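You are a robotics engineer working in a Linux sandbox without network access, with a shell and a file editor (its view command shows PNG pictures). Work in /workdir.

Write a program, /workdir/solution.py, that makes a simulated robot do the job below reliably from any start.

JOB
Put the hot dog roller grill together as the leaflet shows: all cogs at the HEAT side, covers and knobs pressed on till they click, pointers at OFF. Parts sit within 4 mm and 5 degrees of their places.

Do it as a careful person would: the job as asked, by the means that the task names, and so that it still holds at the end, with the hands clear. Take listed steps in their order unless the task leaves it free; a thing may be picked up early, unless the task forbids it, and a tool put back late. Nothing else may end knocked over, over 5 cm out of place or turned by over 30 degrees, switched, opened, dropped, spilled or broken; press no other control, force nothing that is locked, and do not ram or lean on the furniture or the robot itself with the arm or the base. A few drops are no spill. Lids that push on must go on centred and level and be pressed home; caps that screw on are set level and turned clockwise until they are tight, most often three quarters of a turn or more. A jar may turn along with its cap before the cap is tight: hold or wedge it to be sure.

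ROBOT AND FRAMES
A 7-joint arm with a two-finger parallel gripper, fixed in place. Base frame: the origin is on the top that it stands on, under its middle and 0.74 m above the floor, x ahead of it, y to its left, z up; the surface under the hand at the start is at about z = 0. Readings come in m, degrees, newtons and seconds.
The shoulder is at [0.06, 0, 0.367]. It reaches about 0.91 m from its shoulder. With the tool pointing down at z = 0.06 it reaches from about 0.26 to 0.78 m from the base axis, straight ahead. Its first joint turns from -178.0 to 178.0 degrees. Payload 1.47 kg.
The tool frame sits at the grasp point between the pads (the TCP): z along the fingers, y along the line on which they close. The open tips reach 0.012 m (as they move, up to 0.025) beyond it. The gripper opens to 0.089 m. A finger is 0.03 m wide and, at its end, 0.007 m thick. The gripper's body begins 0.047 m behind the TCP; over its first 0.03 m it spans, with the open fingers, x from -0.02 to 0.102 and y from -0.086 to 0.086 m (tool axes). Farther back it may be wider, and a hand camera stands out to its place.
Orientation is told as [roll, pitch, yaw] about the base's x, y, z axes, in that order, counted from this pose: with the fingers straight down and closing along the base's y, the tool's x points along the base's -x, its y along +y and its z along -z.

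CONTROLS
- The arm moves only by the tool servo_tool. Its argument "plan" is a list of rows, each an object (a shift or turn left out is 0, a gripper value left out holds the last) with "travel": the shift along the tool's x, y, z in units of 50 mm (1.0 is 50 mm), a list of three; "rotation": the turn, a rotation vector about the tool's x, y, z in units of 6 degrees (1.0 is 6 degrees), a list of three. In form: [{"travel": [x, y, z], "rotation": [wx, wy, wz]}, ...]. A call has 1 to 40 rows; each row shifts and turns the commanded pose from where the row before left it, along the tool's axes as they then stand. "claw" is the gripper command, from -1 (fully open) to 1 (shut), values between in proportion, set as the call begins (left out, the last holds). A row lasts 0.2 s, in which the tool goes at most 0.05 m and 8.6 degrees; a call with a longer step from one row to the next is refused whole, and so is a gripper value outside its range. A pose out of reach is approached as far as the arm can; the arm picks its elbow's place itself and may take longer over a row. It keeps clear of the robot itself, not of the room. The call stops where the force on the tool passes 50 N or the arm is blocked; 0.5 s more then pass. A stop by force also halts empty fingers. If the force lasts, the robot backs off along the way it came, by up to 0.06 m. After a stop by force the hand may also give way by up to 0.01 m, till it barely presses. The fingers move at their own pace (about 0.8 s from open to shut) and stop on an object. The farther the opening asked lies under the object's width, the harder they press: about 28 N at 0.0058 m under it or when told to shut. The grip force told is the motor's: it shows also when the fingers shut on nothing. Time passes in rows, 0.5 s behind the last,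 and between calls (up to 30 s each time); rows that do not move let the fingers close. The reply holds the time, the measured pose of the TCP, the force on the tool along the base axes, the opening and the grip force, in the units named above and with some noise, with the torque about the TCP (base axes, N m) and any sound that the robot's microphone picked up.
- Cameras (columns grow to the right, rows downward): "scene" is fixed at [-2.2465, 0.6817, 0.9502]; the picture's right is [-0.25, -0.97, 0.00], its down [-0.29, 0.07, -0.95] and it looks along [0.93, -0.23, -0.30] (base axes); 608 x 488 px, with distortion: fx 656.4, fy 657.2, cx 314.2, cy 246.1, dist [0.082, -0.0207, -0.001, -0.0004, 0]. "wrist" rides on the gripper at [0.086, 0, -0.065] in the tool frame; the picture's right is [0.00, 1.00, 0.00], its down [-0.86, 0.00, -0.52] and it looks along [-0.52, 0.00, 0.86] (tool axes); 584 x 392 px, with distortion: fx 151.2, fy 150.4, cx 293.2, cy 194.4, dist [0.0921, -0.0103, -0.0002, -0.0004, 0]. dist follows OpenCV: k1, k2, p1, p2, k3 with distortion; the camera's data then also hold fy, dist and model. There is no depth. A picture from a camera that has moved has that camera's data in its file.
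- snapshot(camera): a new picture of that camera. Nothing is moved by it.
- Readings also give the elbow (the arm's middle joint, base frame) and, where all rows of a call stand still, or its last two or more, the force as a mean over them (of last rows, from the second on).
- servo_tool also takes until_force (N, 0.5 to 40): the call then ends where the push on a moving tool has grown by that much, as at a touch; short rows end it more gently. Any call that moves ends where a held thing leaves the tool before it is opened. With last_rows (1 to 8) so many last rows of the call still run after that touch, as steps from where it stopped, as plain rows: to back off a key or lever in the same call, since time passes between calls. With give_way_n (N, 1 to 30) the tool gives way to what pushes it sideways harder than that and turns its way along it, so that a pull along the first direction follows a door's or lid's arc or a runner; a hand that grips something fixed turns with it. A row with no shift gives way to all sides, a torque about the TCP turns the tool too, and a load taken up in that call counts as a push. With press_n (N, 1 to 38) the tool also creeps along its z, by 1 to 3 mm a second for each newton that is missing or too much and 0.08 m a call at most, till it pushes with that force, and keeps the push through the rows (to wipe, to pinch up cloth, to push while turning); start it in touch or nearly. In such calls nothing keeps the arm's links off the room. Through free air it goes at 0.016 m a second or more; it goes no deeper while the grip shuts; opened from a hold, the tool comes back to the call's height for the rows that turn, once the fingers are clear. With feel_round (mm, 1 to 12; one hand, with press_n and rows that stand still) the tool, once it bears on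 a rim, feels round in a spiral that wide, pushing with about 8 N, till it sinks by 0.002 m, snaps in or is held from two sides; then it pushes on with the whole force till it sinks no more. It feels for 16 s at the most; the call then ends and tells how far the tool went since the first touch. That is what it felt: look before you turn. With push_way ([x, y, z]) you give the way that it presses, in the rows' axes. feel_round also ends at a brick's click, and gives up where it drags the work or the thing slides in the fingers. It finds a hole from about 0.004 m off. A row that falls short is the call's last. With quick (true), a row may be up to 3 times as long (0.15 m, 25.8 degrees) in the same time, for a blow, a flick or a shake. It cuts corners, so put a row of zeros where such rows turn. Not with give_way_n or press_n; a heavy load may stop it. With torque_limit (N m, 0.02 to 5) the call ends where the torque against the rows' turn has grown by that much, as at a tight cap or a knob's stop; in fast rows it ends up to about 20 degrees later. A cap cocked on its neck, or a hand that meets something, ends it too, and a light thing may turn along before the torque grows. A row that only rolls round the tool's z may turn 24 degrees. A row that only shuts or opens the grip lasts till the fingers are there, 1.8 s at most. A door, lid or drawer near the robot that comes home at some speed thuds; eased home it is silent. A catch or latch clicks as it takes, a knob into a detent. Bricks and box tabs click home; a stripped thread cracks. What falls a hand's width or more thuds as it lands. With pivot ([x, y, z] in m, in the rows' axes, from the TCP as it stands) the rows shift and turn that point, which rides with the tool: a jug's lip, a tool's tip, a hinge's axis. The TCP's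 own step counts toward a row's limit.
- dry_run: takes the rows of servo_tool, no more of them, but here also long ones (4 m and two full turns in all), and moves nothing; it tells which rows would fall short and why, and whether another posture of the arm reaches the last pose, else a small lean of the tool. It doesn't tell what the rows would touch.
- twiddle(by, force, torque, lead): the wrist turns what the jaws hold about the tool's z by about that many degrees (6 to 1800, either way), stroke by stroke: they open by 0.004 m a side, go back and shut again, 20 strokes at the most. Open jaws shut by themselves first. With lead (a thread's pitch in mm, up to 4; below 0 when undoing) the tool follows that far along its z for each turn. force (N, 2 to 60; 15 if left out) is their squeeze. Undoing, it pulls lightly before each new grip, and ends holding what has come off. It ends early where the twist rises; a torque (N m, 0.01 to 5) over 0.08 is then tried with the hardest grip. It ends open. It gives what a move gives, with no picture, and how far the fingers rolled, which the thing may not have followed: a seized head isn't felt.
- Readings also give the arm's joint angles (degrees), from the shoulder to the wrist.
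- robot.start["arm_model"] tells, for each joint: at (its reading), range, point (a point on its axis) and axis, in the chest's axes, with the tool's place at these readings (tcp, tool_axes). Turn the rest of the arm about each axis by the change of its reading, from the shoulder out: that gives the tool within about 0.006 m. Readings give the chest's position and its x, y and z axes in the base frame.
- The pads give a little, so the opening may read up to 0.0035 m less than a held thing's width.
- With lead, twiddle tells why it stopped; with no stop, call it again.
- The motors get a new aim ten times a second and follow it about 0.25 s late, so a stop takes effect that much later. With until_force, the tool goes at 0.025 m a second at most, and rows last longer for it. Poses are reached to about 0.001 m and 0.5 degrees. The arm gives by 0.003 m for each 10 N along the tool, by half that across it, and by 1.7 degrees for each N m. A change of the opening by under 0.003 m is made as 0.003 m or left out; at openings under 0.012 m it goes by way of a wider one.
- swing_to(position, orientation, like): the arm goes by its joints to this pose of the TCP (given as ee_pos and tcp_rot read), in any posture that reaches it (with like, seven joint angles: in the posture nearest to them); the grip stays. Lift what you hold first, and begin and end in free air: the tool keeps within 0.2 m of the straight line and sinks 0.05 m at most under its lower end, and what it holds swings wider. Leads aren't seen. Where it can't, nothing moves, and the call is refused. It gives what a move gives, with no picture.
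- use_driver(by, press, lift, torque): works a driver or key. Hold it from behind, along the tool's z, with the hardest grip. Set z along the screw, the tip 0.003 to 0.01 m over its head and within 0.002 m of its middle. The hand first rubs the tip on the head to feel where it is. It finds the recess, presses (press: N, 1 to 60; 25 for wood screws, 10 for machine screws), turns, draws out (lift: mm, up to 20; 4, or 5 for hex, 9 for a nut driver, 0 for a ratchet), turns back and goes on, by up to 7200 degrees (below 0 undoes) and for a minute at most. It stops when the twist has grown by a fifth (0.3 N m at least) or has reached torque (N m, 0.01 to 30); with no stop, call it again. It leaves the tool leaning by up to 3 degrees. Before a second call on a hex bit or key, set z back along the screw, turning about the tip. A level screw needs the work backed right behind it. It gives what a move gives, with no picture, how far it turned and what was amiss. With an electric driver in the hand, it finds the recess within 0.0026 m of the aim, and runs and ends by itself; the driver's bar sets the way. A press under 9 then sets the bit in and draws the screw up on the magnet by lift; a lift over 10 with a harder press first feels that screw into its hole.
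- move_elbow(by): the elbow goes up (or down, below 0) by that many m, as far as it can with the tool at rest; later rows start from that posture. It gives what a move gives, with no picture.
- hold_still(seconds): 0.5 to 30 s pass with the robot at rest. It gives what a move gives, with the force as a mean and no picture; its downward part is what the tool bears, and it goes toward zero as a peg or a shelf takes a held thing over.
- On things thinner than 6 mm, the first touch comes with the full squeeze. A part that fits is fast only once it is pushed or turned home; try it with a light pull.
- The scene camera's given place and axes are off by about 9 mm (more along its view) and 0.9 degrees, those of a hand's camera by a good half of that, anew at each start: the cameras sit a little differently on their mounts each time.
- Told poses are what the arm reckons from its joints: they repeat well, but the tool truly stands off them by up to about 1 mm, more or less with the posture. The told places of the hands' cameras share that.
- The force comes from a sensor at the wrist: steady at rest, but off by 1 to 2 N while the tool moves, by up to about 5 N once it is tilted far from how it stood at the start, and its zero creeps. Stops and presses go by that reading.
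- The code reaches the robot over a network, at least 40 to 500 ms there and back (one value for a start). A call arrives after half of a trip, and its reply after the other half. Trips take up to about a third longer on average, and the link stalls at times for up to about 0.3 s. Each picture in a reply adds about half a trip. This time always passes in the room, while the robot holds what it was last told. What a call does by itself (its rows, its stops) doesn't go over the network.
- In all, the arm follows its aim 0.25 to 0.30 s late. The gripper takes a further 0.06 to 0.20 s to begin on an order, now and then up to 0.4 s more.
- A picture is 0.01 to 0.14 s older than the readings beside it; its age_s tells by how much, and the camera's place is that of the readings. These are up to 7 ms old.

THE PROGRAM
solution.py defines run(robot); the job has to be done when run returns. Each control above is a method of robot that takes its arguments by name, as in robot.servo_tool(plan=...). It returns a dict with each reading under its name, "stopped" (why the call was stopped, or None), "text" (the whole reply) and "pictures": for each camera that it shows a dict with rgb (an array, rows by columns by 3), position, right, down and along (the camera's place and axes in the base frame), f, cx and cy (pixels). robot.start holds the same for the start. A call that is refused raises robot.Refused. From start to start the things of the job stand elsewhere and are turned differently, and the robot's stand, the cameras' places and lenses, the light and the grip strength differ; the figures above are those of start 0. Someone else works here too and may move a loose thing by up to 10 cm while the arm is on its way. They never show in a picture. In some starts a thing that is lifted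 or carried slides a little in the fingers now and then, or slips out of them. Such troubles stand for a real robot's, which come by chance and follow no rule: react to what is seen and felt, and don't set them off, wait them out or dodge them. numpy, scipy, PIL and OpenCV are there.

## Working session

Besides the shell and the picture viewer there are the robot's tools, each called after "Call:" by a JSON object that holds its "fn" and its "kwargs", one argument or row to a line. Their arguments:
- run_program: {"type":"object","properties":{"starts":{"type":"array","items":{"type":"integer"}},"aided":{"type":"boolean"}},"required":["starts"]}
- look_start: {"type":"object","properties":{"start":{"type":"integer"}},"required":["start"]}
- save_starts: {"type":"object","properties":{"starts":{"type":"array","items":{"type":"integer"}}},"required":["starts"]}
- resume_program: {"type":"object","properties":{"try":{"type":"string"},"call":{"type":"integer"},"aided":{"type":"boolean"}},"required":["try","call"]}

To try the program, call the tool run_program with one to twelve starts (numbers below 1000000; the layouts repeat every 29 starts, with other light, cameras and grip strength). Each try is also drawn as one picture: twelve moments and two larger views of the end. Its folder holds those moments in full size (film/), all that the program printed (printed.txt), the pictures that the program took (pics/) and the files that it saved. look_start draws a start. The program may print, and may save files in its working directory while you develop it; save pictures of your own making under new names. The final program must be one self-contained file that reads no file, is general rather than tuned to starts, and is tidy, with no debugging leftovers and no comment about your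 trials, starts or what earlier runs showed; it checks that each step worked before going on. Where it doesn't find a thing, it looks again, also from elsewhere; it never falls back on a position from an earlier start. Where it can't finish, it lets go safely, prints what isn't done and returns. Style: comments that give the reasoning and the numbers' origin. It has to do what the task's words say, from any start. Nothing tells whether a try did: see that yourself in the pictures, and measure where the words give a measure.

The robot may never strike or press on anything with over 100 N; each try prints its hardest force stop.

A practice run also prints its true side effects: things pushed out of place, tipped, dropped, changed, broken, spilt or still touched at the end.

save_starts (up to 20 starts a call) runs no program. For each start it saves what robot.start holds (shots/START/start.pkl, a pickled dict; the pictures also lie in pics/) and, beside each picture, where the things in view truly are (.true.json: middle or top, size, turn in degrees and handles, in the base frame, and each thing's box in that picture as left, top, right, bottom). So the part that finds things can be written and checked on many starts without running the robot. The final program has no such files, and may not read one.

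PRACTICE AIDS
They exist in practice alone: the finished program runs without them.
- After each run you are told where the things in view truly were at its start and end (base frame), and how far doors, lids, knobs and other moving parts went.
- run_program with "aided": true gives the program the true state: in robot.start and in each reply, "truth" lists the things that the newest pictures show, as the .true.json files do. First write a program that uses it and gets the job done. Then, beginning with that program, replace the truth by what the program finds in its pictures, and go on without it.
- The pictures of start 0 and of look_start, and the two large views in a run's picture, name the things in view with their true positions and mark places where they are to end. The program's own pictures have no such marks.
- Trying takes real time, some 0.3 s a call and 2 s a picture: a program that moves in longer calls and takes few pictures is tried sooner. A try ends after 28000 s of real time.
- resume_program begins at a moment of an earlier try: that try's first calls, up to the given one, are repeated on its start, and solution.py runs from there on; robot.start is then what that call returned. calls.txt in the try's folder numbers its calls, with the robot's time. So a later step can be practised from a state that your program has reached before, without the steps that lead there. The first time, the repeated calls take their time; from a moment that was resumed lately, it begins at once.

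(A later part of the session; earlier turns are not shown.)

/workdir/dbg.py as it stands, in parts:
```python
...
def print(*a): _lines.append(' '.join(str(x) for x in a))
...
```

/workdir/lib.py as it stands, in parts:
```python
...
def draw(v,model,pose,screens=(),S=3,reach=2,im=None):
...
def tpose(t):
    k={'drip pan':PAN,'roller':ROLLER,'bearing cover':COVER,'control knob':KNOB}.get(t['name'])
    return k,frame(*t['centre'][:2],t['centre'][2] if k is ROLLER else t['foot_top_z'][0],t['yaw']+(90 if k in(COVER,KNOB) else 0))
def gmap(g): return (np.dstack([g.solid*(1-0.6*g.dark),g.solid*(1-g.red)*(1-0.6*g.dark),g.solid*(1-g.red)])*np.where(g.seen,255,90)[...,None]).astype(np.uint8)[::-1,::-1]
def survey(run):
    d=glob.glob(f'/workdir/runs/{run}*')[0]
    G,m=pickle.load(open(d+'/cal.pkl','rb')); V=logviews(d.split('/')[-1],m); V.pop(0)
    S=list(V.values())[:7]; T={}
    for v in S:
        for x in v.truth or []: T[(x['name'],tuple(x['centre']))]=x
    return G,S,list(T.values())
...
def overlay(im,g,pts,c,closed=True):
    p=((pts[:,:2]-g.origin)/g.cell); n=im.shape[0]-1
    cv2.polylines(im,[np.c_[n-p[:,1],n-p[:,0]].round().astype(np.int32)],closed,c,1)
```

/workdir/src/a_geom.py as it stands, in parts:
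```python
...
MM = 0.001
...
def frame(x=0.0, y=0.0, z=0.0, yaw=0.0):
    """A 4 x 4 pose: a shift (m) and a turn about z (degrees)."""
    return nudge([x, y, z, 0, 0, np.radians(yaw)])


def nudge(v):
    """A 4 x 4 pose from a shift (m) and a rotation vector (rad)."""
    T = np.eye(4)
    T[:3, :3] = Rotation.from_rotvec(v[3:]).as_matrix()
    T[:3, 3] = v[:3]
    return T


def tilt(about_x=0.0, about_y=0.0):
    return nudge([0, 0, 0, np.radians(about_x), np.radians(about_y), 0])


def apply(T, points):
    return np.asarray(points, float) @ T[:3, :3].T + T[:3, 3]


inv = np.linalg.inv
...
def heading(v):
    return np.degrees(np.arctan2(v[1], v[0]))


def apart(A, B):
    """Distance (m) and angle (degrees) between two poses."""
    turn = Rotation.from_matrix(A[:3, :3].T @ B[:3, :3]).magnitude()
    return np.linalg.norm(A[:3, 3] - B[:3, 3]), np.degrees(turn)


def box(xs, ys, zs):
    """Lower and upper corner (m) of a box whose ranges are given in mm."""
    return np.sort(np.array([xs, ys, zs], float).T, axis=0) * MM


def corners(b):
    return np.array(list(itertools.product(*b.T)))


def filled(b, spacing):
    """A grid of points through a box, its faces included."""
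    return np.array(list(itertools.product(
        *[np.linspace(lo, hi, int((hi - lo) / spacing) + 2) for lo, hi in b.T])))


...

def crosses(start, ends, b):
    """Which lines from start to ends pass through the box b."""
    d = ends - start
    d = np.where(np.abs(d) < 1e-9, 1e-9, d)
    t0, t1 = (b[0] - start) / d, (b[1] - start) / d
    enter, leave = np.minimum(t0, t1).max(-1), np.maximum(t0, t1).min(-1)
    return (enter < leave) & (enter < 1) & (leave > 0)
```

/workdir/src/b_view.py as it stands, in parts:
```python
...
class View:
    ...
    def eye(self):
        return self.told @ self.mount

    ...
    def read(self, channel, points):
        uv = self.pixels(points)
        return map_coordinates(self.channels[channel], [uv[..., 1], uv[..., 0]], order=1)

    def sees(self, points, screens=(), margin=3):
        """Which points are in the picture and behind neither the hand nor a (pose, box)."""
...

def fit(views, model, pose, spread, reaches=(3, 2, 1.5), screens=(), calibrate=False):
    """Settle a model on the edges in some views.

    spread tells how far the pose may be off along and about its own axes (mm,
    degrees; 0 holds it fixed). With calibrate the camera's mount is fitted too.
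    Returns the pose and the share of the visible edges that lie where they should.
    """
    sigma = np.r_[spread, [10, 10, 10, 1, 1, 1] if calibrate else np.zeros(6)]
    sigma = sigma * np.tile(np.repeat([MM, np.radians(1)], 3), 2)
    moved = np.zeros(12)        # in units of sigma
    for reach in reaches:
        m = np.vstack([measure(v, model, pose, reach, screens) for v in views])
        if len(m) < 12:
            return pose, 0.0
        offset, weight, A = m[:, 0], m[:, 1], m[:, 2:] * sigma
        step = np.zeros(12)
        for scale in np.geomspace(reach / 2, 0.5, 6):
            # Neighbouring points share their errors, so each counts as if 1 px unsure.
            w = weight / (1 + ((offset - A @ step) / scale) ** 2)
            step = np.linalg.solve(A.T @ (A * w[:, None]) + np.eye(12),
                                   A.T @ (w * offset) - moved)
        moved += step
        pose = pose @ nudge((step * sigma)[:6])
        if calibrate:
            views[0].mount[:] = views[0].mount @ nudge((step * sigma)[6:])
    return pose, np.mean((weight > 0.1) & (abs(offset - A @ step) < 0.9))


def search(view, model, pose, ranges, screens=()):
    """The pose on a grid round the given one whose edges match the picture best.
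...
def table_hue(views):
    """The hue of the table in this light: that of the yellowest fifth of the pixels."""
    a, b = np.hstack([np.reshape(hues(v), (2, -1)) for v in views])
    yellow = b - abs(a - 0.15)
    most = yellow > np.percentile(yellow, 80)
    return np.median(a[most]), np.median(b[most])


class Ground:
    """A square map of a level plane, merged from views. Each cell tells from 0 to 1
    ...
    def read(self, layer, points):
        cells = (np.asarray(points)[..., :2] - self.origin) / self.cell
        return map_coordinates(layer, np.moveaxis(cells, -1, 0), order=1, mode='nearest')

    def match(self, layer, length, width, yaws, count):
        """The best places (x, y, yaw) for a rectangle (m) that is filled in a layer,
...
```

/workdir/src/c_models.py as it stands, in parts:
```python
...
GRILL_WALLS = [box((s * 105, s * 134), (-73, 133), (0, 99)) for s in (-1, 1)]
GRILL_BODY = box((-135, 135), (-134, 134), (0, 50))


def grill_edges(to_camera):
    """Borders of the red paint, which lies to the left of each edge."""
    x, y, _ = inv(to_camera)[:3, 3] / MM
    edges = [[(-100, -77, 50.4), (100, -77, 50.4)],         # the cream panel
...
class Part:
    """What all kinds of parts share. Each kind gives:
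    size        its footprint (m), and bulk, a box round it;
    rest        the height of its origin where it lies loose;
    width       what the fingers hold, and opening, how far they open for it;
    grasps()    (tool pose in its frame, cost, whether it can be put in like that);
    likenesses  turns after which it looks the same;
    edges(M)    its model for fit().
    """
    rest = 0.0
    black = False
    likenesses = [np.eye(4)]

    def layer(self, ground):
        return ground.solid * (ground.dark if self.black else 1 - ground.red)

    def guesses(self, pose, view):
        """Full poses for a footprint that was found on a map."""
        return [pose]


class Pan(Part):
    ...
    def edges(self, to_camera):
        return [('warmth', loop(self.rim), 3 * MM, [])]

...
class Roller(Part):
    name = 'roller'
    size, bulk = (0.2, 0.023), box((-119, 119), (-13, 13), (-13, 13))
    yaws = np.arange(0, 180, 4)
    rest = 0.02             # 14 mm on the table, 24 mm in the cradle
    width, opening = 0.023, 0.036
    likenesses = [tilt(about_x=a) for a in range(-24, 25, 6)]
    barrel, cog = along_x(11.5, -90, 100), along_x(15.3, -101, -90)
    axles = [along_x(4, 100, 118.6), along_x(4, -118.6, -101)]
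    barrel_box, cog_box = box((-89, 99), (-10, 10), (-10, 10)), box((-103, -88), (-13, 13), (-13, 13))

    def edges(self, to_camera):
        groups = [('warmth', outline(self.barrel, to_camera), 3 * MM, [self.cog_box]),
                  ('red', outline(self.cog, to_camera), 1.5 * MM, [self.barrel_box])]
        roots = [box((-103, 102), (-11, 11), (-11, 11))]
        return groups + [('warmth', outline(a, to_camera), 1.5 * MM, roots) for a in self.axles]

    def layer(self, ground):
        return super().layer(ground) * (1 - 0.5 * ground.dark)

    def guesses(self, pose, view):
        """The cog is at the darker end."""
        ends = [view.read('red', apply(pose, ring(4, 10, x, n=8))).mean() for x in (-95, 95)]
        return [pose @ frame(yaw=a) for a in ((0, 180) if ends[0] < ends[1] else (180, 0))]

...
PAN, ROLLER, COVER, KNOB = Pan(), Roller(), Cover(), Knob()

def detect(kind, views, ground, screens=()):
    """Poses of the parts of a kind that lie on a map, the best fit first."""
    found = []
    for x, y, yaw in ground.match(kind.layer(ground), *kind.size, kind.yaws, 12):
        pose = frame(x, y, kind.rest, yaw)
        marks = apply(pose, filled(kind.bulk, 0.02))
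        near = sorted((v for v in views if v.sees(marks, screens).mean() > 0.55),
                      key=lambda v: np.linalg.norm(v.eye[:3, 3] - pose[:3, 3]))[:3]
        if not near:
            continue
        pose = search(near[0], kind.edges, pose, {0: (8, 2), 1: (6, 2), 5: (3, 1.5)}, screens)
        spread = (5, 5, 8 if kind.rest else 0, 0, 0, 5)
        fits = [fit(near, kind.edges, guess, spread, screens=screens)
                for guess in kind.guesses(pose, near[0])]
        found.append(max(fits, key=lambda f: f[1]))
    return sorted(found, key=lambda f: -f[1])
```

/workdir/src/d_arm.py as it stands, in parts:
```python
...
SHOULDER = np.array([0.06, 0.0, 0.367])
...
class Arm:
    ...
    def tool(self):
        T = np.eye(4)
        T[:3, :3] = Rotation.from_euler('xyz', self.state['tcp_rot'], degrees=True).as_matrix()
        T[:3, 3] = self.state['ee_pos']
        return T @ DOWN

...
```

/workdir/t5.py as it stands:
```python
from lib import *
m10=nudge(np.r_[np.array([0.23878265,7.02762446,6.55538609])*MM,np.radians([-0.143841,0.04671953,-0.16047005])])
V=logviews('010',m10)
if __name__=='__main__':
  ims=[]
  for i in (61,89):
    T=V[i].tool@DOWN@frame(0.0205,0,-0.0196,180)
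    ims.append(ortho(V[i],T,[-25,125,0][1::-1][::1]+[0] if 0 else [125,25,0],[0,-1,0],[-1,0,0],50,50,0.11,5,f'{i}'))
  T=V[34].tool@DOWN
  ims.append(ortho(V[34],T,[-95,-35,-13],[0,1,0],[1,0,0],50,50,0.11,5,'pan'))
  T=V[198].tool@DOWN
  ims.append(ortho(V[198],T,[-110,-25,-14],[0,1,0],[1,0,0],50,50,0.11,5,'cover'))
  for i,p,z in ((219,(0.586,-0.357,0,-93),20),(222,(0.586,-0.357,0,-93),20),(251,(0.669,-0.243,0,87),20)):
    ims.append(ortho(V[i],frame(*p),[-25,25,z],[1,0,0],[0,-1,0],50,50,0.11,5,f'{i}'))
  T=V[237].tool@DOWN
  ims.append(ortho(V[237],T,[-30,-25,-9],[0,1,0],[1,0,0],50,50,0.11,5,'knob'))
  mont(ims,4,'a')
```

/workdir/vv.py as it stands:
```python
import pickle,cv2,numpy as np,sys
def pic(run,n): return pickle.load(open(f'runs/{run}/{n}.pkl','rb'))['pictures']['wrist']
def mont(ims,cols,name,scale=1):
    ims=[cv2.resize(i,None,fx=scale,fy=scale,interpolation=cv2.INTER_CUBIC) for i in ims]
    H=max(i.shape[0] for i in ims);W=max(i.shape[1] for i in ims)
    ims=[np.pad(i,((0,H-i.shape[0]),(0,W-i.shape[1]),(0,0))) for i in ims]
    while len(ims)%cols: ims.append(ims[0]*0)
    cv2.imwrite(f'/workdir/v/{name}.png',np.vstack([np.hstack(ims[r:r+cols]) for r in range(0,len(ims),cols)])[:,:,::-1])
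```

View /workdir/v/a.png

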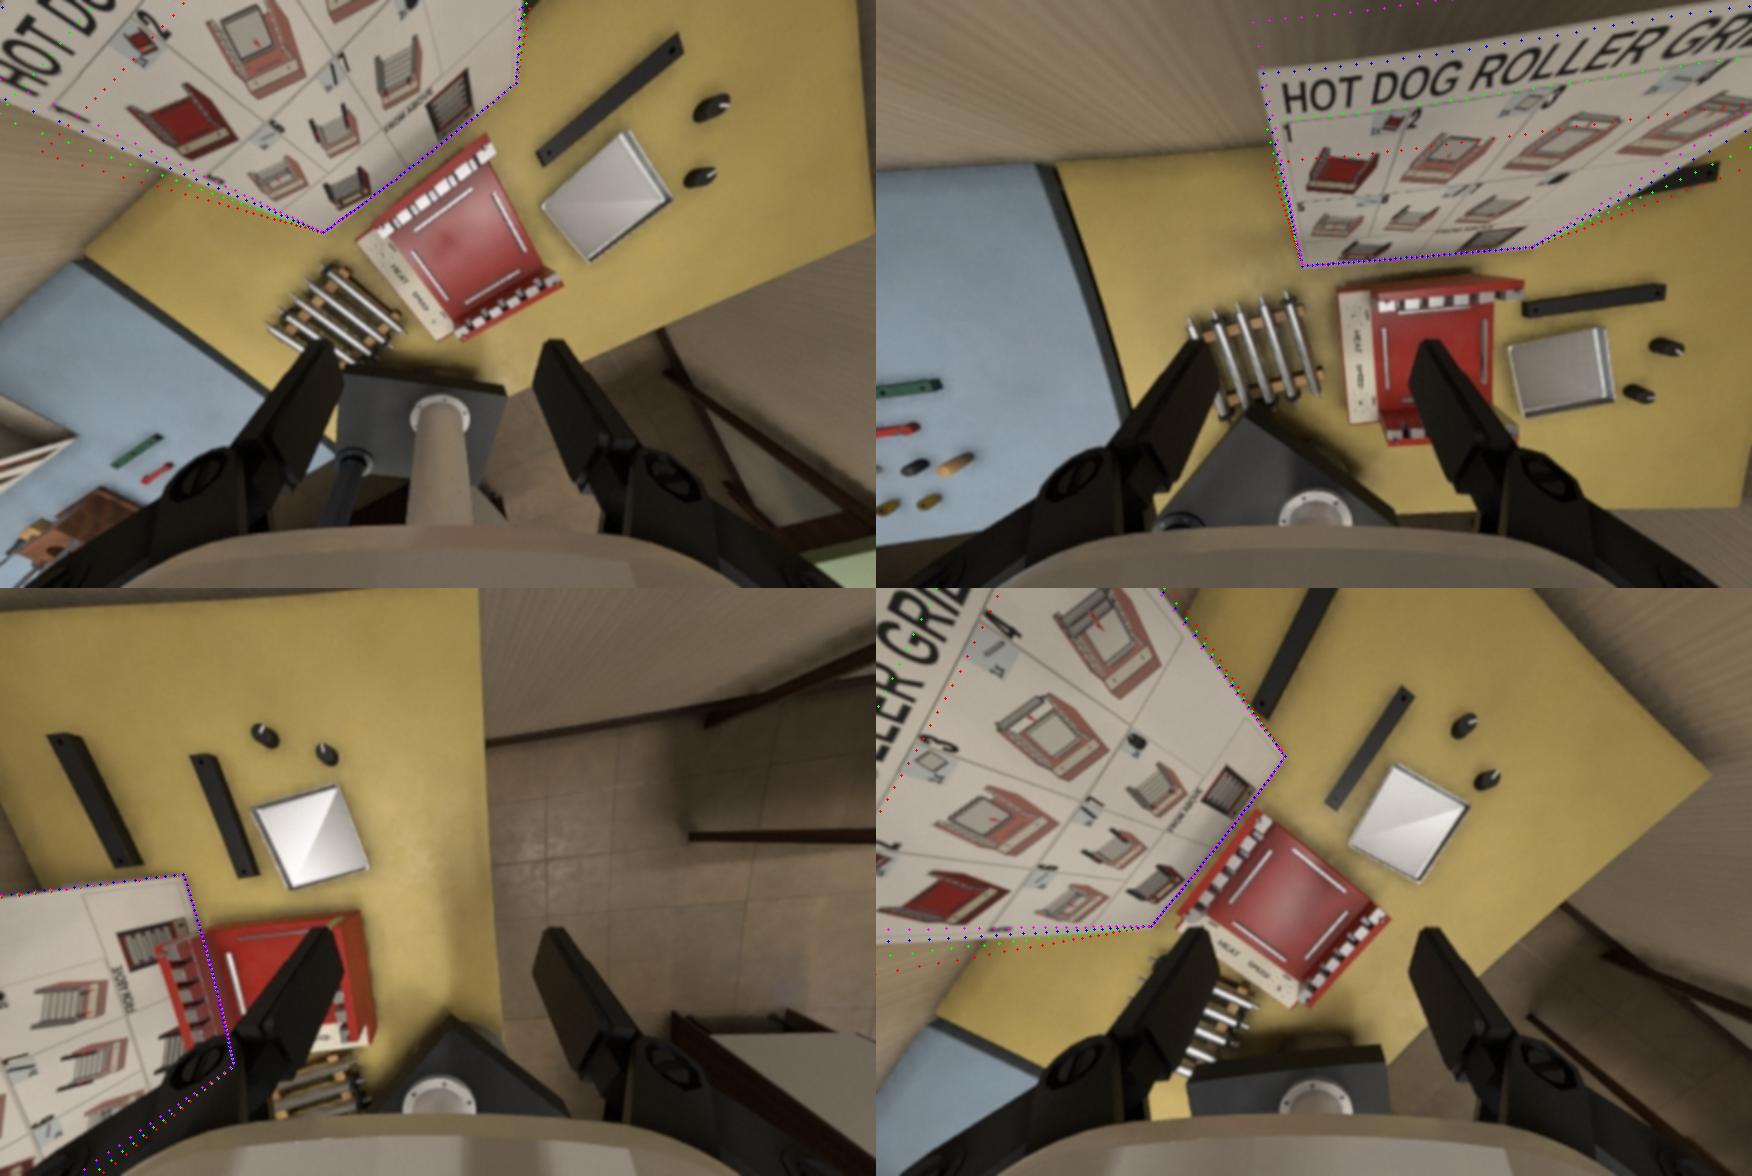

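```bash
cd /workdir && cat > t11.py <<'E'
from t5 import *
G=frame(0.42070008,0.04625826,0,-49.769)
ims=[]
for i in (61,66,69,74,94,97,150,153,178 if 0 else 179):
    v=V[i]
    T=[tpose(t)[1] for t in v.truth if t['name']=='roller']
    P=min(T,key=lambda P:np.linalg.norm(P[:3,3]-v.tool[:3,3]))
    best=None
    for a in (0,180):
        p,sh=fit([v],ROLLER.edges,P@frame(yaw=a),(3,1,3,0,3,0.5))
        if best is None or sh>best[1]: best=(p,sh,P@frame(yaw=a))
    p,sh,P=best
    print(i,round(sh,2),((inv(P)@p)[:3,3]*1000).round(1),((inv(v.tool)@p)[:3,3]*1000).round(1),(inv(v.tool)@p)[:3,0].round(3))
    im=draw(v,ROLLER.edges,p,S=2); im=draw(v,grill_edges,G,S=2,im=im)
    ims.append(im[:660,290:880])
mont(ims,3,'a')
E
python3 t11.py
```

```text
61 0.7 [-0.2 -0.3 -3.2] [-20.7   0.4  22.9] [ 1.    -0.004 -0.008]
66 0.47 [-0.1  0.8 -0. ] [-20.7  -0.8  19.9] [1.    0.003 0.007]
69 0.46 [-0.3  0.6  0.9] [-20.6  -0.6  19.1] [1.    0.002 0.009]
74 0.53 [-0.2  0.7 -0.8] [-21.4  -0.6  60.2] [ 1.    -0.006  0.002]
94 0.34 [-1.2  0.   0.6] [-18.2  -0.1  19.2] [-0.998  0.001  0.062]
97 0.18 [-0.3 -0.2 -4. ] [-19.7   0.1  23.8] [-1.     0.001  0.017]
150 0.27 [ 0.3  0.2 -1.7] [-19.3  -0.2  21.8] [ 1.    -0.001  0.   ]
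153 0.23 [-0.  -0.   0.4] [-19.3  -0.1  19.8] [ 1.    -0.     0.015]
179 0.44 [-1.3 -1.  -1.2] [-19.2  -0.5  21.1] [-0.999  0.003  0.051]
```

View /workdir/v/a.png

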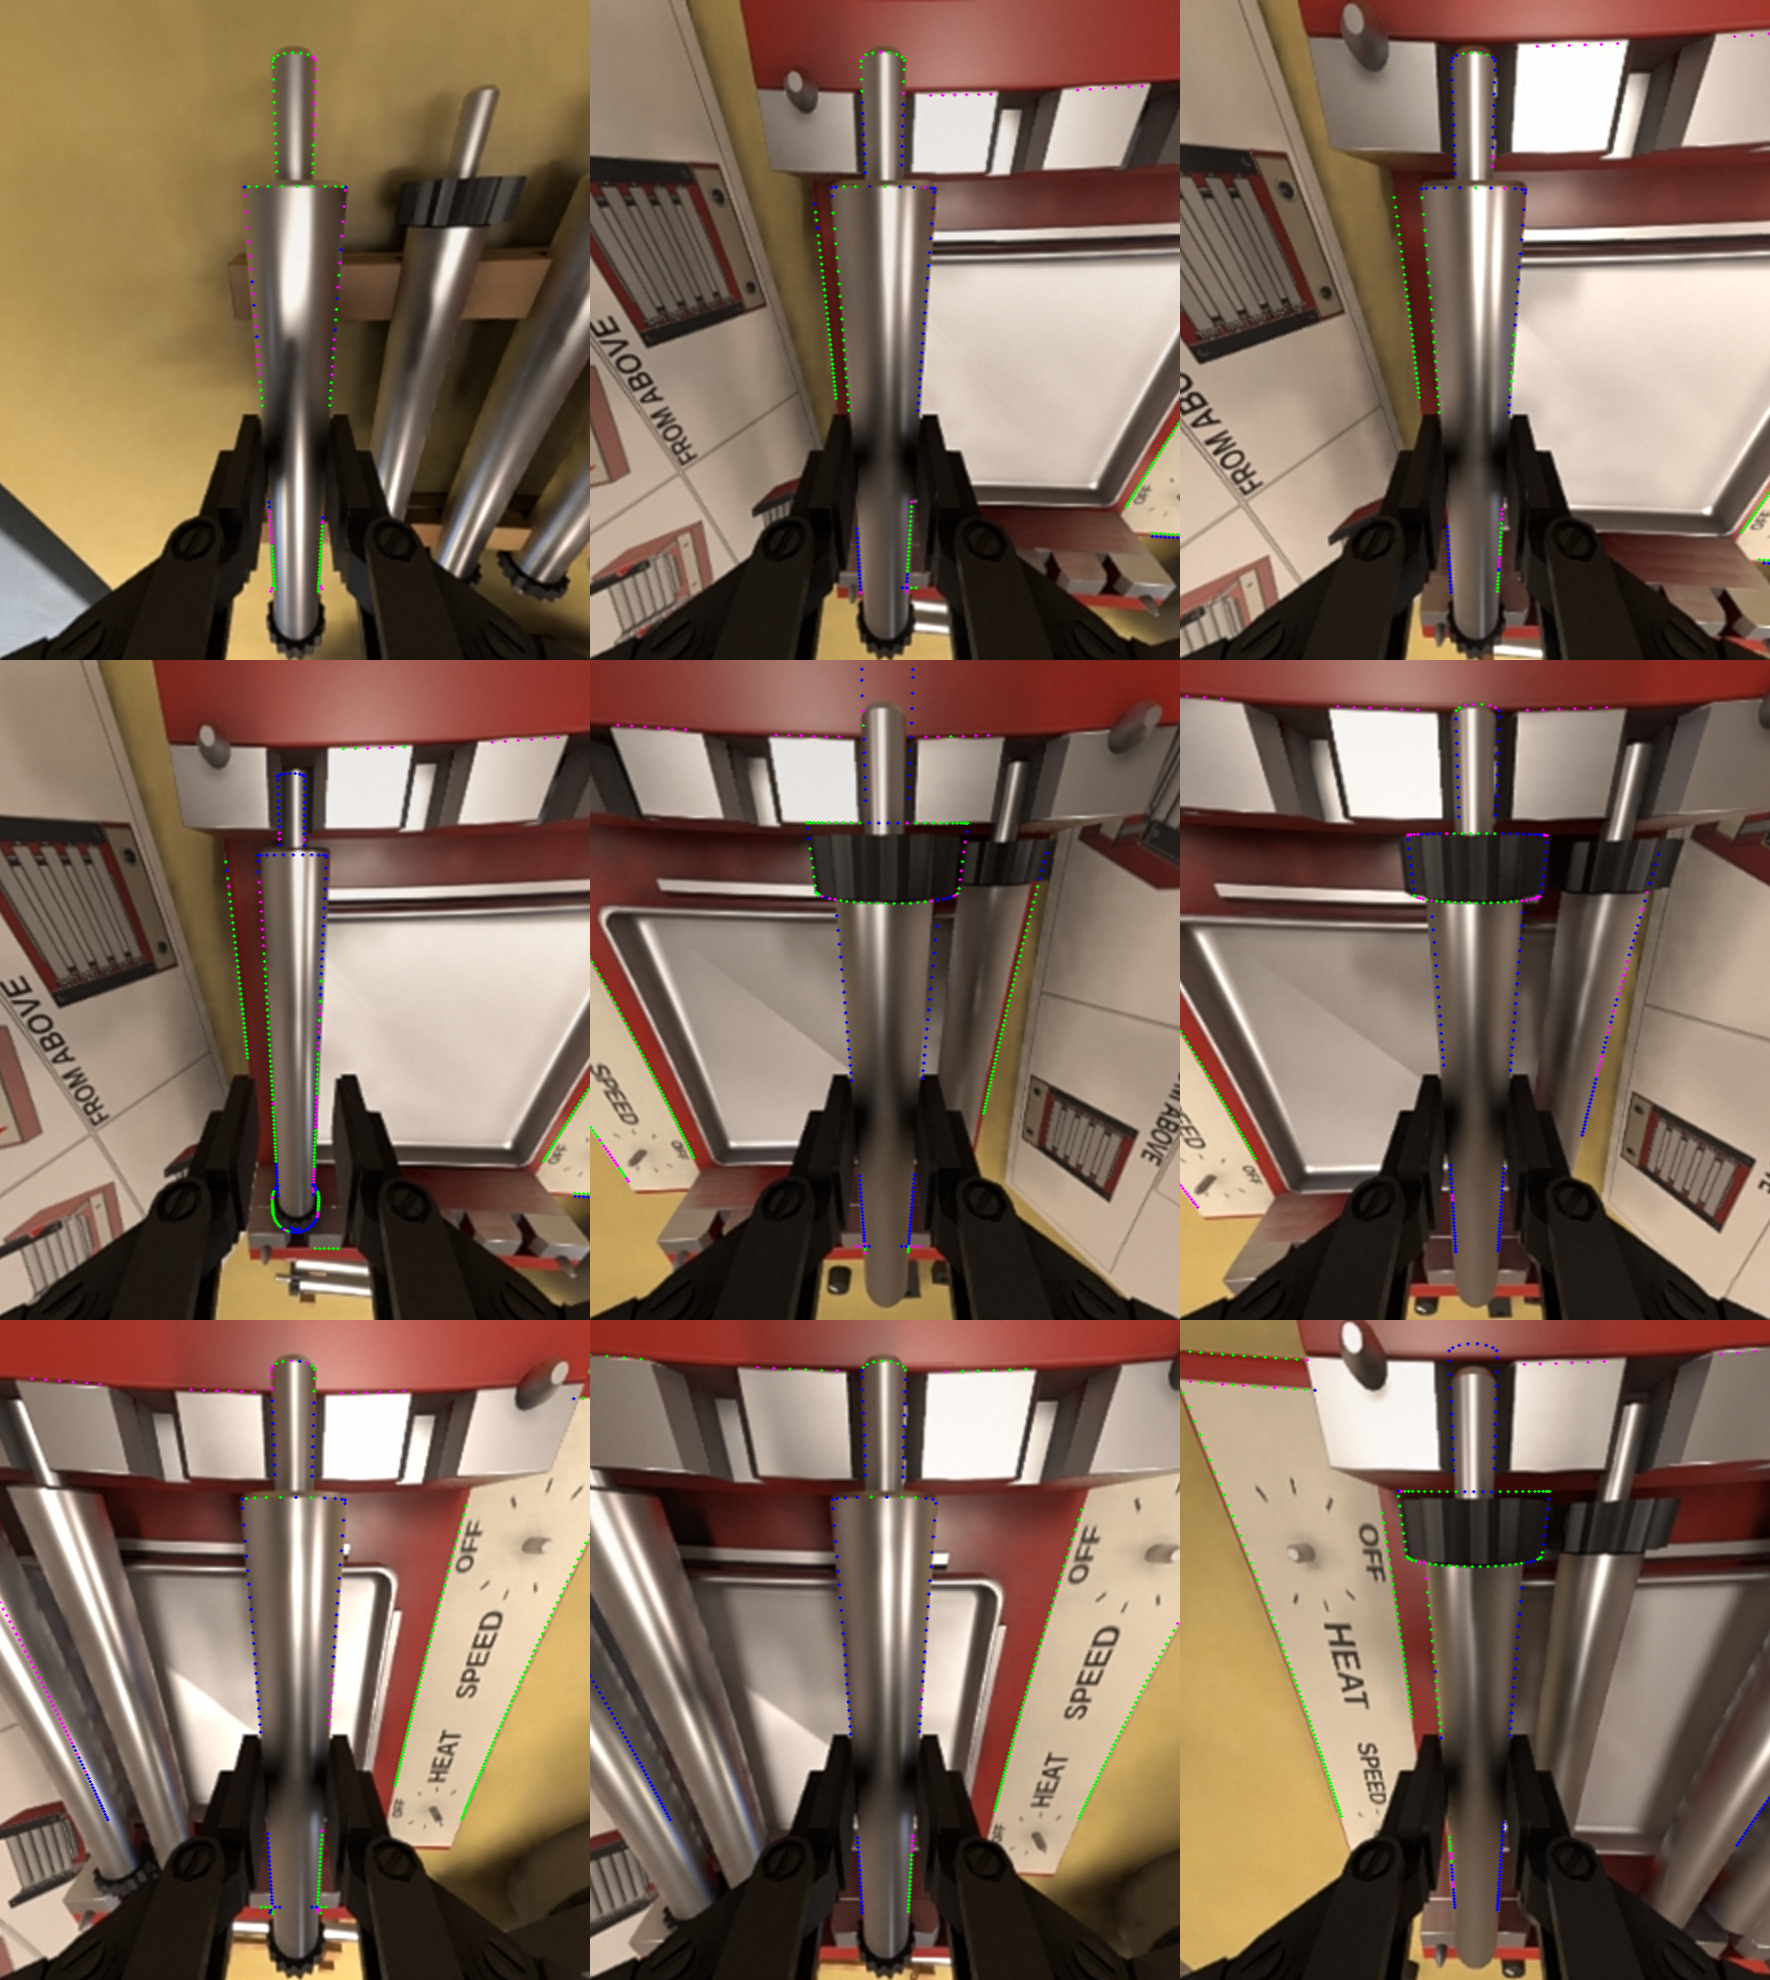

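```bash
cd /workdir && python3 - <<'E'
import re
def sub(f,a,b):
    s=open(f).read(); assert a in s,(f,a); open(f,'w').write(s.replace(a,b,1))
sub('src/a_geom.py','''def crosses(start''','''def distance(points, T, b):
    """How far points are from the box b that stands at the pose T; below 0 inside."""
    d = abs((points - T[:3, 3]) @ T[:3, :3] - b.mean(0)) - (b[1] - b[0]) / 2
    return np.linalg.norm(np.maximum(d, 0), axis=-1) + np.minimum(d.max(-1), 0)


def crosses(start''')
sub('src/b_view.py','''def fit(views, model, pose, spread, reaches=(3, 2, 1.5), screens=(), calibrate=False):''',
'''def fit(views, model, pose, spread, reaches=(3, 2, 1.5), screens=(), axes=None, calibrate=False):''')
sub('src/b_view.py','''    spread tells how far the pose may be off along and about its own axes (mm,
    degrees; 0 holds it fixed). With calibrate the camera's mount is fitted too.
''','''    spread tells how far the pose may be off along and about its own axes, or those
    of the frame axes (mm, degrees; 0 holds it fixed). With calibrate the camera's
    mount is fitted too.
''')
sub('src/b_view.py','''    sigma = sigma * np.tile(np.repeat([MM, np.radians(1)], 3), 2)
''','''    sigma = np.diag(sigma * np.tile(np.repeat([MM, np.radians(1)], 3), 2))
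    if axes is not None:
        R, p = (inv(pose) @ axes)[:3, :3], (inv(pose) @ axes)[:3, 3]
        sigma[:6] = np.block([[R, np.cross(p, R.T).T], [0 * R, R]]) @ sigma[:6]
''')
sub('src/b_view.py','m[:, 2:] * sigma','m[:, 2:] @ sigma')
sub('src/b_view.py','nudge((step * sigma)[:6])','nudge(sigma[:6] @ step)')
sub('src/b_view.py','nudge((step * sigma)[6:])','nudge(sigma[6:] @ step)')
sub('src/c_models.py','''GRILL_BODY = box((-135, 135), (-134, 134), (0, 50))
''','''GRILL_BODY = box((-135, 135), (-134, 134), (0, 50))
# The walls with their steel bearing blocks, and the pins for the covers.
GRILL_SOLIDS = ([GRILL_BODY] + [box((s * 102, s * 135), (-74, 134), (0, 100)) for s in (-1, 1)]
                + [box((x - 4, x + 4), (y - 4, y + 4), (100, 109))
                   for x in (-120, 120) for y in (-62, 122)])
''')
sub('src/c_models.py','''def detect(kind, views, ground, screens=()):
    """Poses of the parts of a kind that lie on a map, the best fit first."""
    found = []
    for x, y, yaw in ground.match(kind.layer(ground), *kind.size, kind.yaws, 12):
        pose = frame(x, y, kind.rest, yaw)
        marks = apply(pose, filled(kind.bulk, 0.02))
        near = sorted((v for v in views if v.sees(marks, screens).mean() > 0.55),
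                      key=lambda v: np.linalg.norm(v.eye[:3, 3] - pose[:3, 3]))[:3]
        if not near:
            continue
        pose = search(near[0], kind.edges, pose, {0: (8, 2), 1: (6, 2), 5: (3, 1.5)}, screens)
        spread = (5, 5, 8 if kind.rest else 0, 0, 0, 5)
        fits = [fit(near, kind.edges, guess, spread, screens=screens)
                for guess in kind.guesses(pose, near[0])]
        found.append(max(fits, key=lambda f: f[1]))
    return sorted(found, key=lambda f: -f[1])''','''def locate(kind, views, pose, screens):
    """Settle a part that lies within a centimetre of a pose; the sharpest view first."""
    pose = search(views[0], kind.edges, pose, {0: (10, 2), 1: (6, 2), 5: (3, 1.5)}, screens)
    spread = (5, 5, 8 if kind.rest else 0, 0, 0, 5)
    return max((fit(views, kind.edges, guess, spread, screens=screens)
                for guess in kind.guesses(pose, views[0])), key=lambda f: f[1])


def detect(kind, views, ground, screens):
    """Poses of the parts of a kind that lie on a map, with their shares of good edges."""
    found = []
    for x, y, yaw in ground.match(kind.layer(ground), *kind.size, kind.yaws, 12):
        pose = frame(x, y, kind.rest, yaw)
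        marks = apply(pose, filled(kind.bulk, 0.02))
        near = sorted((v for v in views if v.sees(marks, screens).mean() > 0.55),
                      key=lambda v: np.linalg.norm(v.eye[:3, 3] - pose[:3, 3]))[:3]
        if near:
            found.append(locate(kind, near, pose, screens))
    return sorted(found, key=lambda f: -f[1])''')
E
cat > src/e_room.py <<'E'


# ---------------------------------------------------------------- the room

BASE = np.eye(4)
# The robot's stand has a plate under which parts can lie, a foot, and the arm's column.
STAND = [box((-135, 133), (-133, 213), (70, 100)), box((-90, 90), (-90, 90), (0, 70)),
         box((-5, 125), (-65, 65), (100, 440))]
# The leaflet covers 420 x 193 mm of the table; its face is 303 mm long and leans back 29 degrees.
LEAFLET_FOOT = (0.42, 0.193)
LEAFLET_FACE = frame(y=-0.0965) @ tilt(about_x=-29)
LEAFLET_BOX = box((-210, 210), (0, 150), (0, 303))


def spot_grill(views):
    """The middle of the largest patch of red within the arm's reach."""
    ground = Ground(views, table_hue(views), SHOULDER, 0.64, z=0.06, cell=0.008)
    red = cv2.blur(ground.red, (25, 25))
    return frame(*ground.points[np.unravel_index(red.argmax(), red.shape)][:2])


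def find_grill(view, seed, screens=()):
    """The grill's pose, however it is turned, within 6 cm of a seed; and the fit's share."""
    fits = []
    for yaw in range(0, 360, 30):
        pose = search(view, grill_edges, seed @ frame(yaw=yaw), {0: (60, 5), 1: (60, 5), 5: (15, 3)})
        fits.append(fit([view], grill_edges, pose, (10, 10, 10, 0, 0, 3), (4, 3, 2, 1.5), screens))
    return max(fits, key=lambda f: f[1])


def calibrate(close, others, grill):
    """Find the camera's mount and the grill's pose from views with the wrist at several rolls."""
    seen = []
    for view in close:
        pose = search(view, grill_edges, grill, {0: (21, 3), 1: (21, 3), 2: (10, 5), 5: (2, 2)})
        seen.append(fit([view], grill_edges, pose, (10, 10, 10, 0, 0, 2))[0])
    # A shift of the camera moves the grill's image by as much, in the camera's axes.
    A = np.vstack([np.c_[np.eye(3)[:, :2], -view.eye[:3, :3]] for view in close])
    x = np.linalg.lstsq(A, np.concatenate([T[:3, 3] for T in seen]), rcond=None)[0]
    close[0].mount[:] = close[0].mount @ frame(*x[2:])
    grill = frame(*x[:2], 0, heading(sum(T[:, 0] for T in seen)))
    return fit(close + others, grill_edges, grill, (5, 5, 0, 0, 0, 2), (4, 3, 2, 1.5), calibrate=True)


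class Room:
    """What is known of the table and the things on it."""

    def __init__(self, views, grill):
        self.hue = table_hue(views)
        self.grill = grill
        self.loose = []         # (kind, pose) of the parts on the table
        self.placed = []        # (kind, pose on the grill) of the parts that are in
        ground = self.ground = Ground(views, self.hue, (0.25, 0), 0.9)
        # The table is the hull of the largest bare patch.
        bare = cv2.morphologyEx(ground.bare.astype(np.uint8), cv2.MORPH_OPEN, np.ones((7, 7)))
        patch = max(cv2.findContours(bare, cv2.RETR_EXTERNAL, cv2.CHAIN_APPROX_SIMPLE)[0],
                    key=cv2.contourArea)
        table = cv2.fillConvexPoly(np.zeros_like(bare), cv2.convexHull(patch), 1)
        self.off_table = cv2.distanceTransform(1 - table, cv2.DIST_L2, 5) * ground.cell
        # The leaflet is the one large gap in it besides the grill and the stand.
        known = np.min([distance(ground.points * [1, 1, 0] + [0, 0, z], T, b) for T, b, z in
                        [(grill, GRILL_BODY, 0.02), (BASE, STAND[0], 0.08)]], 0) < 0.01
        gap = ~ground.bare & ~known & (self.off_table < 0.03)
        ground.seen[:] = True
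        x, y, yaw = ground.match(gap, *LEAFLET_FOOT, np.arange(0, 180, 2), 1)[0]
        foot = min((frame(x, y, 0, yaw + a) for a in (0, 180)),
                   key=lambda T: apply(inv(T), grill[:3, 3])[1])
        self.leaflet = foot @ LEAFLET_FACE

    def screens(self):
        """What can hide a loose part."""
        return ([(self.grill, b) for b in GRILL_SOLIDS[:3]] + [(BASE, b) for b in STAND]
                + [(self.leaflet, LEAFLET_BOX)])

    def fitted(self):
        """The parts that are in, as (pose, box)."""
        return [(self.grill @ pose, kind.bulk) for kind, pose in self.placed]

    def obstacles(self):
        return (self.screens() + [(self.grill, b) for b in GRILL_SOLIDS[3:]] + self.fitted()
                + [(pose, kind.bulk) for kind, pose in self.loose])

    def take_stock(self, views):
        """Find all the loose parts anew."""
        screens = self.screens()
        self.ground = Ground(views, self.hue, (0.25, 0), 0.9, screens=screens)
        self.ground.seen &= self.off_table < 0.005
        self.loose = []
        for kind in (PAN, COVER, ROLLER, KNOB):
            for pose, share in detect(kind, views, self.ground, screens):
                taken = any(distance(pose[:3, 3], T, other.bulk) < 0.004 for other, T in self.loose)
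                print('    stock', kind.name, pose[:3, 3].round(3), round(heading(pose[:, 0])), round(share, 2), taken)  # DEV
                if share > kind.likely and not taken:
                    self.loose.append((kind, pose))
E
python3 - <<'E'
def sub(f,a,b):
    s=open(f).read(); assert a in s,(f,a); open(f,'w').write(s.replace(a,b,1))
f='/workdir/src/c_models.py'
sub(f,"    black = False\n","    black = False\n    likely = 0.6\n")
sub(f,"    width, opening = 0.023, 0.036\n","    likely = 0.4\n    width, opening = 0.023, 0.036\n")
E
cat > t9.py <<'E'
from lib import *
import time
ims=[]
for run in sys.argv[1:]:
    G,S,T=survey(run); t0=time.time()
    G2,sh=fit(S,grill_edges,G,(5,5,0,0,0,2),(3,2,1.5),calibrate=True); m=S[0].mount
    print(run,round(sh,2),(G2[:2,3]-G[:2,3])*1000,m[:3,3].round(4)*1000,Rotation.from_matrix(m[:3,:3]).as_rotvec(degrees=True).round(2))
    room=Room(S,G2); room.take_stock(S); g=room.ground
    t=[t for t in T if t['name']=='grill leaflet'][0]; L=inv(frame(*t['centre'][:2],0,t['yaw']))@room.leaflet@inv(LEAFLET_FACE)
    print(' leaflet err',(L[:2,3]*1000).round(),round(heading(L[:,0]),1),'time',round(time.time()-t0,1))
    TP=[tpose(x) for x in T]
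    for k,p in room.loose:
        q=min([q for kk,q in TP if kk is k],key=lambda q:apart(p,q)[0])
        print('  ',k.name,((inv(q)@p)[:3,3]*1000).round(1),round(heading((inv(q)@p)[:,0]),1))
    a=gmap(g).copy()
    for k,p in room.loose: overlay(a,g,apply(p,corners(k.bulk)[[0,2,6,4]]),(0,255,0))
    ims+= [a]
mont(ims,4,'a',1)
E
python3 t9.py 015_start30 015_start35 015_start41 015_start53
```

```text
015_start30 0.88 [ 0.12669608 -0.09500532] [ 5.7 -1.6  0.7] [-0.3   0.32 -0.35]
    stock drip pan [ 0.596 -0.42   0.   ] 48 0.09 False
    stock drip pan [ 0.512 -0.37   0.   ] 88 0.08 False
    stock bearing cover [-0.163 -0.39   0.   ] 90 0.42 False
    stock bearing cover [ 0.452 -0.445  0.   ] 161 0.28 False
    stock roller [-0.139 -0.304  0.019] -90 0.38 False
    stock roller [ 0.64  -0.676  0.023] -90 0.29 False
    stock roller [-0.157 -0.44   0.007] 90 0.29 False
    stock roller [-0.149 -0.692  0.021] 90 0.28 False
    stock roller [ 0.447 -0.347  0.014] -91 0.26 False
    stock roller [ 0.521 -0.401  0.029] -18 0.15 False
    stock roller [ 0.51  -0.34   0.023] -32 0.08 False
    stock roller [ 0.526 -0.378  0.025] -177 0.07 False
    stock roller [ 0.463 -0.357  0.027] -62 0.05 False
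    stock roller [ 0.498 -0.351  0.017] -44 0.05 False
    stock roller [ 0.613 -0.409  0.021] 144 0.03 False
    stock control knob [ 0.41  -0.327  0.   ] 152 0.74 False
    stock control knob [ 0.168 -0.356  0.   ] 88 0.64 False
    stock control knob [ 0.366 -0.414  0.   ] -3 0.48 False
    stock control knob [ 0.445 -0.439  0.   ] 5 0.44 False
    stock control knob [-0.16  -0.286  0.   ] 73 0.4 False
    stock control knob [-0.158 -0.342  0.   ] 93 0.12 False
    stock control knob [ 0.621 -0.813  0.   ] -134 0.12 False
 leaflet err [ 322. -257.] -99.0 time 6.8
   control knob [-255.9  261.9    0. ] -160.0
   control knob [ -59.7 -330.6    0. ] -108.0
015_start35 0.94 [ 0.05603948 -0.51311475] [-2.9 -3.3 -8.4] [ 0.05  0.31 -0.41]
    stock drip pan [ 0.14  -0.254  0.   ] 78 0.98 False
    stock drip pan [0.315 0.354 0.   ] 2 0.37 False
    stock drip pan [0.318 0.268 0.   ] 2 0.31 False
    stock drip pan [ 0.06  -0.238  0.   ] 79 0.3 True
    stock drip pan [ 0.233 -0.285  0.   ] 64 0.19 False
    stock drip pan [ 0.126 -0.335  0.   ] 89 0.17 True
    stock drip pan [0.241 0.351 0.   ] 2 0.14 False
    stock drip pan [ 0.36  -0.263  0.   ] 43 0.07 False
    stock drip pan [ 0.449 -0.32   0.   ] 69 0.06 False
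    stock bearing cover [ 0.322 -0.25   0.   ] 64 0.99 False
    stock bearing cover [ 0.453 -0.323  0.   ] 113 0.97 False
    stock bearing cover [ 0.368 -0.156  0.   ] 64 0.59 True
    stock bearing cover [ 0.49  -0.408  0.   ] 113 0.5 True
    stock bearing cover [ 0.407 -0.216  0.   ] 114 0.49 False
    stock bearing cover [ 0.277 -0.343  0.   ] 64 0.46 True
    stock bearing cover [ 0.407 -0.215  0.   ] 113 0.42 False
    stock bearing cover [0.498 0.631 0.   ] 0 0.33 False
    stock bearing cover [ 0.251 -0.341  0.   ] 42 0.19 False
    stock bearing cover [ 0.1   -0.031  0.   ] 84 0.09 False
    stock bearing cover [0.111 0.027 0.   ] 99 0.08 False
    stock roller [0.301 0.219 0.022] -178 0.81 False
    stock roller [0.494 0.063 0.006] -86 0.72 False
    stock roller [0.294 0.408 0.022] 2 0.72 False
    stock roller [ 0.501 -0.031  0.005] -86 0.68 True
    stock roller [0.487 0.173 0.007] -86 0.66 True
    stock roller [0.299 0.267 0.023] 2 0.65 False
    stock roller [0.296 0.36  0.023] -178 0.63 False
    stock roller [ 0.451 -0.323  0.015] 114 0.45 True
    stock roller [ 0.331 -0.24   0.012] 63 0.43 True
    stock roller [0.297 0.323 0.023] 7 0.39 False
    stock roller [ 0.205 -0.265  0.017] -102 0.33 True
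    stock roller [ 0.151 -0.188  0.021] 168 0.27 True
    stock control knob [ 0.357 -0.467  0.   ] 95 1.0 False
    stock control knob [ 0.185 -0.399  0.   ] 34 0.97 False
    stock control knob [0.202 0.266 0.   ] 15 0.43 False
    stock control knob [0.387 0.358 0.   ] 112 0.38 False
    stock control knob [0.191 0.309 0.   ] -101 0.36 False
    stock control knob [0.198 0.405 0.   ] 13 0.35 False
    stock control knob [ 0.063 -0.301  0.   ] 49 0.35 True
    stock control knob [0.391 0.259 0.   ] 21 0.35 False
    stock control knob [0.396 0.225 0.   ] 178 0.33 False
    stock control knob [0.391 0.305 0.   ] 17 0.31 False
    stock control knob [ 0.708 -0.131  0.   ] -23 0.15 False
 leaflet err [2. 2.] -0.0 time 7.6
   drip pan [0.3 0.7 0. ] -179.5
   bearing cover [-0.4 -0.1  0. ] 0.0
   bearing cover [-1.2  0.4  0. ] 0.3
   roller [ 0.9  0.5 -1.6] -0.0
   roller [-186.9  164.   -17.5] 91.9
   roller [ 0.1 -1.1 -1.7] -0.0
   roller [-0.6 -0.5 -1.4] 0.1
   roller [ 0.2  0.9 -1.5] 0.1
   control knob [-1.1 -0.2  0. ] -3.1
   control knob [-1.  -0.3  0. ] -10.4
015_start41 0.93 [-0.0097778  -0.04120265] [-0.7 -2.4  9.5] [-0.64  0.14 -0.08]
    stock drip pan [ 0.202 -0.135  0.   ] 7 0.63 False
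    stock drip pan [0.276 0.449 0.   ] 8 0.24 False
    stock drip pan [ 0.299 -0.142  0.   ] 73 0.23 False
    stock drip pan [0.208 0.44  0.   ] 7 0.2 False
    stock drip pan [ 0.214 -0.226  0.   ] 8 0.2 False
    stock drip pan [0.222 0.358 0.   ] 8 0.19 False
    stock drip pan [ 0.19  -0.057  0.   ] 11 0.13 True
    stock drip pan [ 0.539 -0.238  0.   ] 46 0.1 False
    stock drip pan [0.306 0.37  0.   ] 8 0.07 False
    stock bearing cover [ 0.368 -0.14   0.   ] 73 0.96 False
    stock bearing cover [ 0.541 -0.243  0.   ] 3 0.95 False
    stock bearing cover [ 0.398 -0.042  0.   ] 73 0.56 True
    stock bearing cover [ 0.433 -0.249  0.   ] 3 0.39 True
    stock bearing cover [ 0.641 -0.239  0.   ] 2 0.39 True
    stock bearing cover [0.511 0.711 0.   ] 0 0.38 False
    stock bearing cover [ 0.333 -0.249  0.   ] 72 0.37 False
    stock bearing cover [0.307 0.734 0.   ] 0 0.33 False
    stock bearing cover [0.186 0.734 0.   ] 0 0.3 False
    stock bearing cover [ 0.429 -0.237  0.   ] 173 0.27 False
    stock bearing cover [0.124 0.034 0.   ] 85 0.2 False
    stock roller [0.241 0.419 0.024] 8 0.71 False
    stock roller [0.228 0.511 0.024] 8 0.71 False
    stock roller [0.253 0.325 0.023] -172 0.7 False
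    stock roller [0.248 0.372 0.024] 8 0.7 False
    stock roller [0.233 0.464 0.024] -172 0.68 False
    stock roller [0.474 0.337 0.007] -90 0.61 False
    stock roller [ 0.541 -0.246  0.009] -176 0.43 True
    stock roller [ 0.371 -0.141  0.01 ] 71 0.42 True
    stock roller [0.468 0.133 0.014] -90 0.36 False
    stock roller [ 0.189 -0.208  0.016] -174 0.31 True
    stock roller [ 0.273 -0.124  0.021] 99 0.25 True
    stock roller [ 0.212 -0.064  0.013] 5 0.18 True
    stock control knob [ 0.285 -0.299  0.   ] -54 0.88 False
    stock control knob [ 0.103 -0.265  0.   ] -47 0.78 False
    stock control knob [0.346 0.335 0.   ] 124 0.38 False
    stock control knob [0.135 0.405 0.   ] 160 0.37 False
    stock control knob [0.206 0.307 0.   ] 38 0.36 False
    stock control knob [0.133 0.5   0.   ] -8 0.36 False
    stock control knob [0.139 0.35  0.   ] -157 0.34 False
    stock control knob [0.327 0.477 0.   ] -177 0.34 False
    stock control knob [0.196 0.356 0.   ] -157 0.24 False
    stock control knob [0.335 0.41  0.   ] -74 0.23 False
    stock control knob [0.341 0.375 0.   ] 16 0.22 False
    stock control knob [0.304 0.325 0.   ] 102 0.15 False
 leaflet err [ 1. -1.] -0.0 time 7.7
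   drip pan [-0.1 -2.   0. ] -90.4
   bearing cover [ 0.6 -0.6  0. ] -0.3
   bearing cover [-0.9  0.3  0. ] 179.6
   roller [ 2.2 -0.5 -0.4] 0.1
   roller [ 2.4 -0.9  0.1] 0.0
   roller [-0.4 -0.3 -1.2] 0.0
   roller [ 2.2  0.1 -0.1] 0.2
   roller [-0.3 -0.4 -0.5] 0.2
   roller [-220.7   18.5  -16.6] 82.1
   control knob [ 2.1 -0.3  0. ] 19.5
   control knob [ 0.3 -1.2  0. ] -35.6
015_start53 0.94 [ 0.04399858 -0.00262285] [1.2 3.5 4.1] [ 0.25 -0.15  0.01]
    stock drip pan [ 0.532 -0.217  0.   ] 56 0.95 False
    stock drip pan [0.14  0.321 0.   ] 54 0.48 False
    stock drip pan [ 0.467 -0.173  0.   ] 56 0.41 True
    stock drip pan [ 0.572 -0.163  0.   ] 52 0.32 True
    stock drip pan [ 0.486 -0.284  0.   ] 55 0.22 True
    stock drip pan [ 0.616 -0.282  0.   ] 50 0.21 False
    stock drip pan [0.242 0.241 0.   ] 53 0.21 False
    stock drip pan [0.18  0.201 0.   ] 43 0.13 False
    stock drip pan [ 0.822 -0.047  0.   ] 9 0.06 False
    stock bearing cover [ 0.66  -0.152  0.   ] 138 0.97 False
    stock bearing cover [ 0.818 -0.048  0.   ] 139 0.79 False
    stock bearing cover [0.74  0.018 0.   ] 139 0.67 True
    stock bearing cover [0.736 0.025 0.   ] 137 0.54 False
    stock bearing cover [ 0.581 -0.081  0.   ] 138 0.53 True
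    stock bearing cover [ 0.74  -0.223  0.   ] 138 0.44 True
    stock bearing cover [0.075 0.549 0.   ] 45 0.4 False
    stock bearing cover [ 0.896 -0.115  0.   ] 139 0.37 True
    stock bearing cover [ 0.898 -0.118  0.   ] 138 0.33 True
    stock bearing cover [0.132 0.178 0.   ] 145 0.23 False
    stock bearing cover [0.118 0.133 0.   ] 93 0.16 False
    stock bearing cover [0.091 0.095 0.   ] 109 0.08 False
    stock roller [0.264 0.199 0.023] -126 0.68 False
    stock roller [0.225 0.227 0.023] 55 0.61 False
    stock roller [0.185 0.253 0.022] 54 0.6 False
    stock roller [ 0.657 -0.152  0.015] -42 0.44 True
    stock roller [ 0.821 -0.043  0.007] 139 0.32 True
    stock roller [ 0.581 -0.269  0.011] -124 0.28 True
    stock roller [ 0.585 -0.171  0.015] -35 0.26 True
    stock roller [ 0.47  -0.185  0.02 ] -125 0.26 True
    stock roller [0.117 0.348 0.014] 64 0.25 False
    stock roller [ 0.493 -0.272  0.015] 146 0.24 True
    stock roller [0.604 0.063 0.011] -41 0.19 False
    stock control knob [ 0.679 -0.311  0.   ] -80 0.93 False
    stock control knob [ 0.591 -0.353  0.   ] -29 0.88 False
    stock control knob [0.191 0.364 0.   ] -158 0.44 False
    stock control knob [0.172 0.151 0.   ] -109 0.42 False
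    stock control knob [0.139 0.347 0.   ] 148 0.32 False
    stock control knob [0.322 0.283 0.   ] 16 0.3 False
    stock control knob [0.104 0.258 0.   ] -33 0.28 False
    stock control knob [0.1   0.294 0.   ] 152 0.23 False
    stock control knob [0.257 0.258 0.   ] 142 0.22 False
    stock control knob [0.167 0.216 0.   ] 146 0.21 False
    stock control knob [0.213 0.282 0.   ] 147 0.18 False
    stock control knob [0.824 0.127 0.   ] 118 0.04 False
 leaflet err [-3. -6.] 1.0 time 8.1
   drip pan [-1.7  0.1  0. ] 89.5
   bearing cover [2.  0.3 0. ] -0.5
   bearing cover [-1.8 -0.9  0. ] -179.8
   roller [ 0.7 -2.2 -0.8] -0.8
   roller [-0.1  2.5 -0.9] -0.4
   roller [-2.2  3.7 -1.8] -0.7
   control knob [-0.9 -0.7  0. ] 7.3
   control knob [-0.6 -0.1  0. ] 12.9
```

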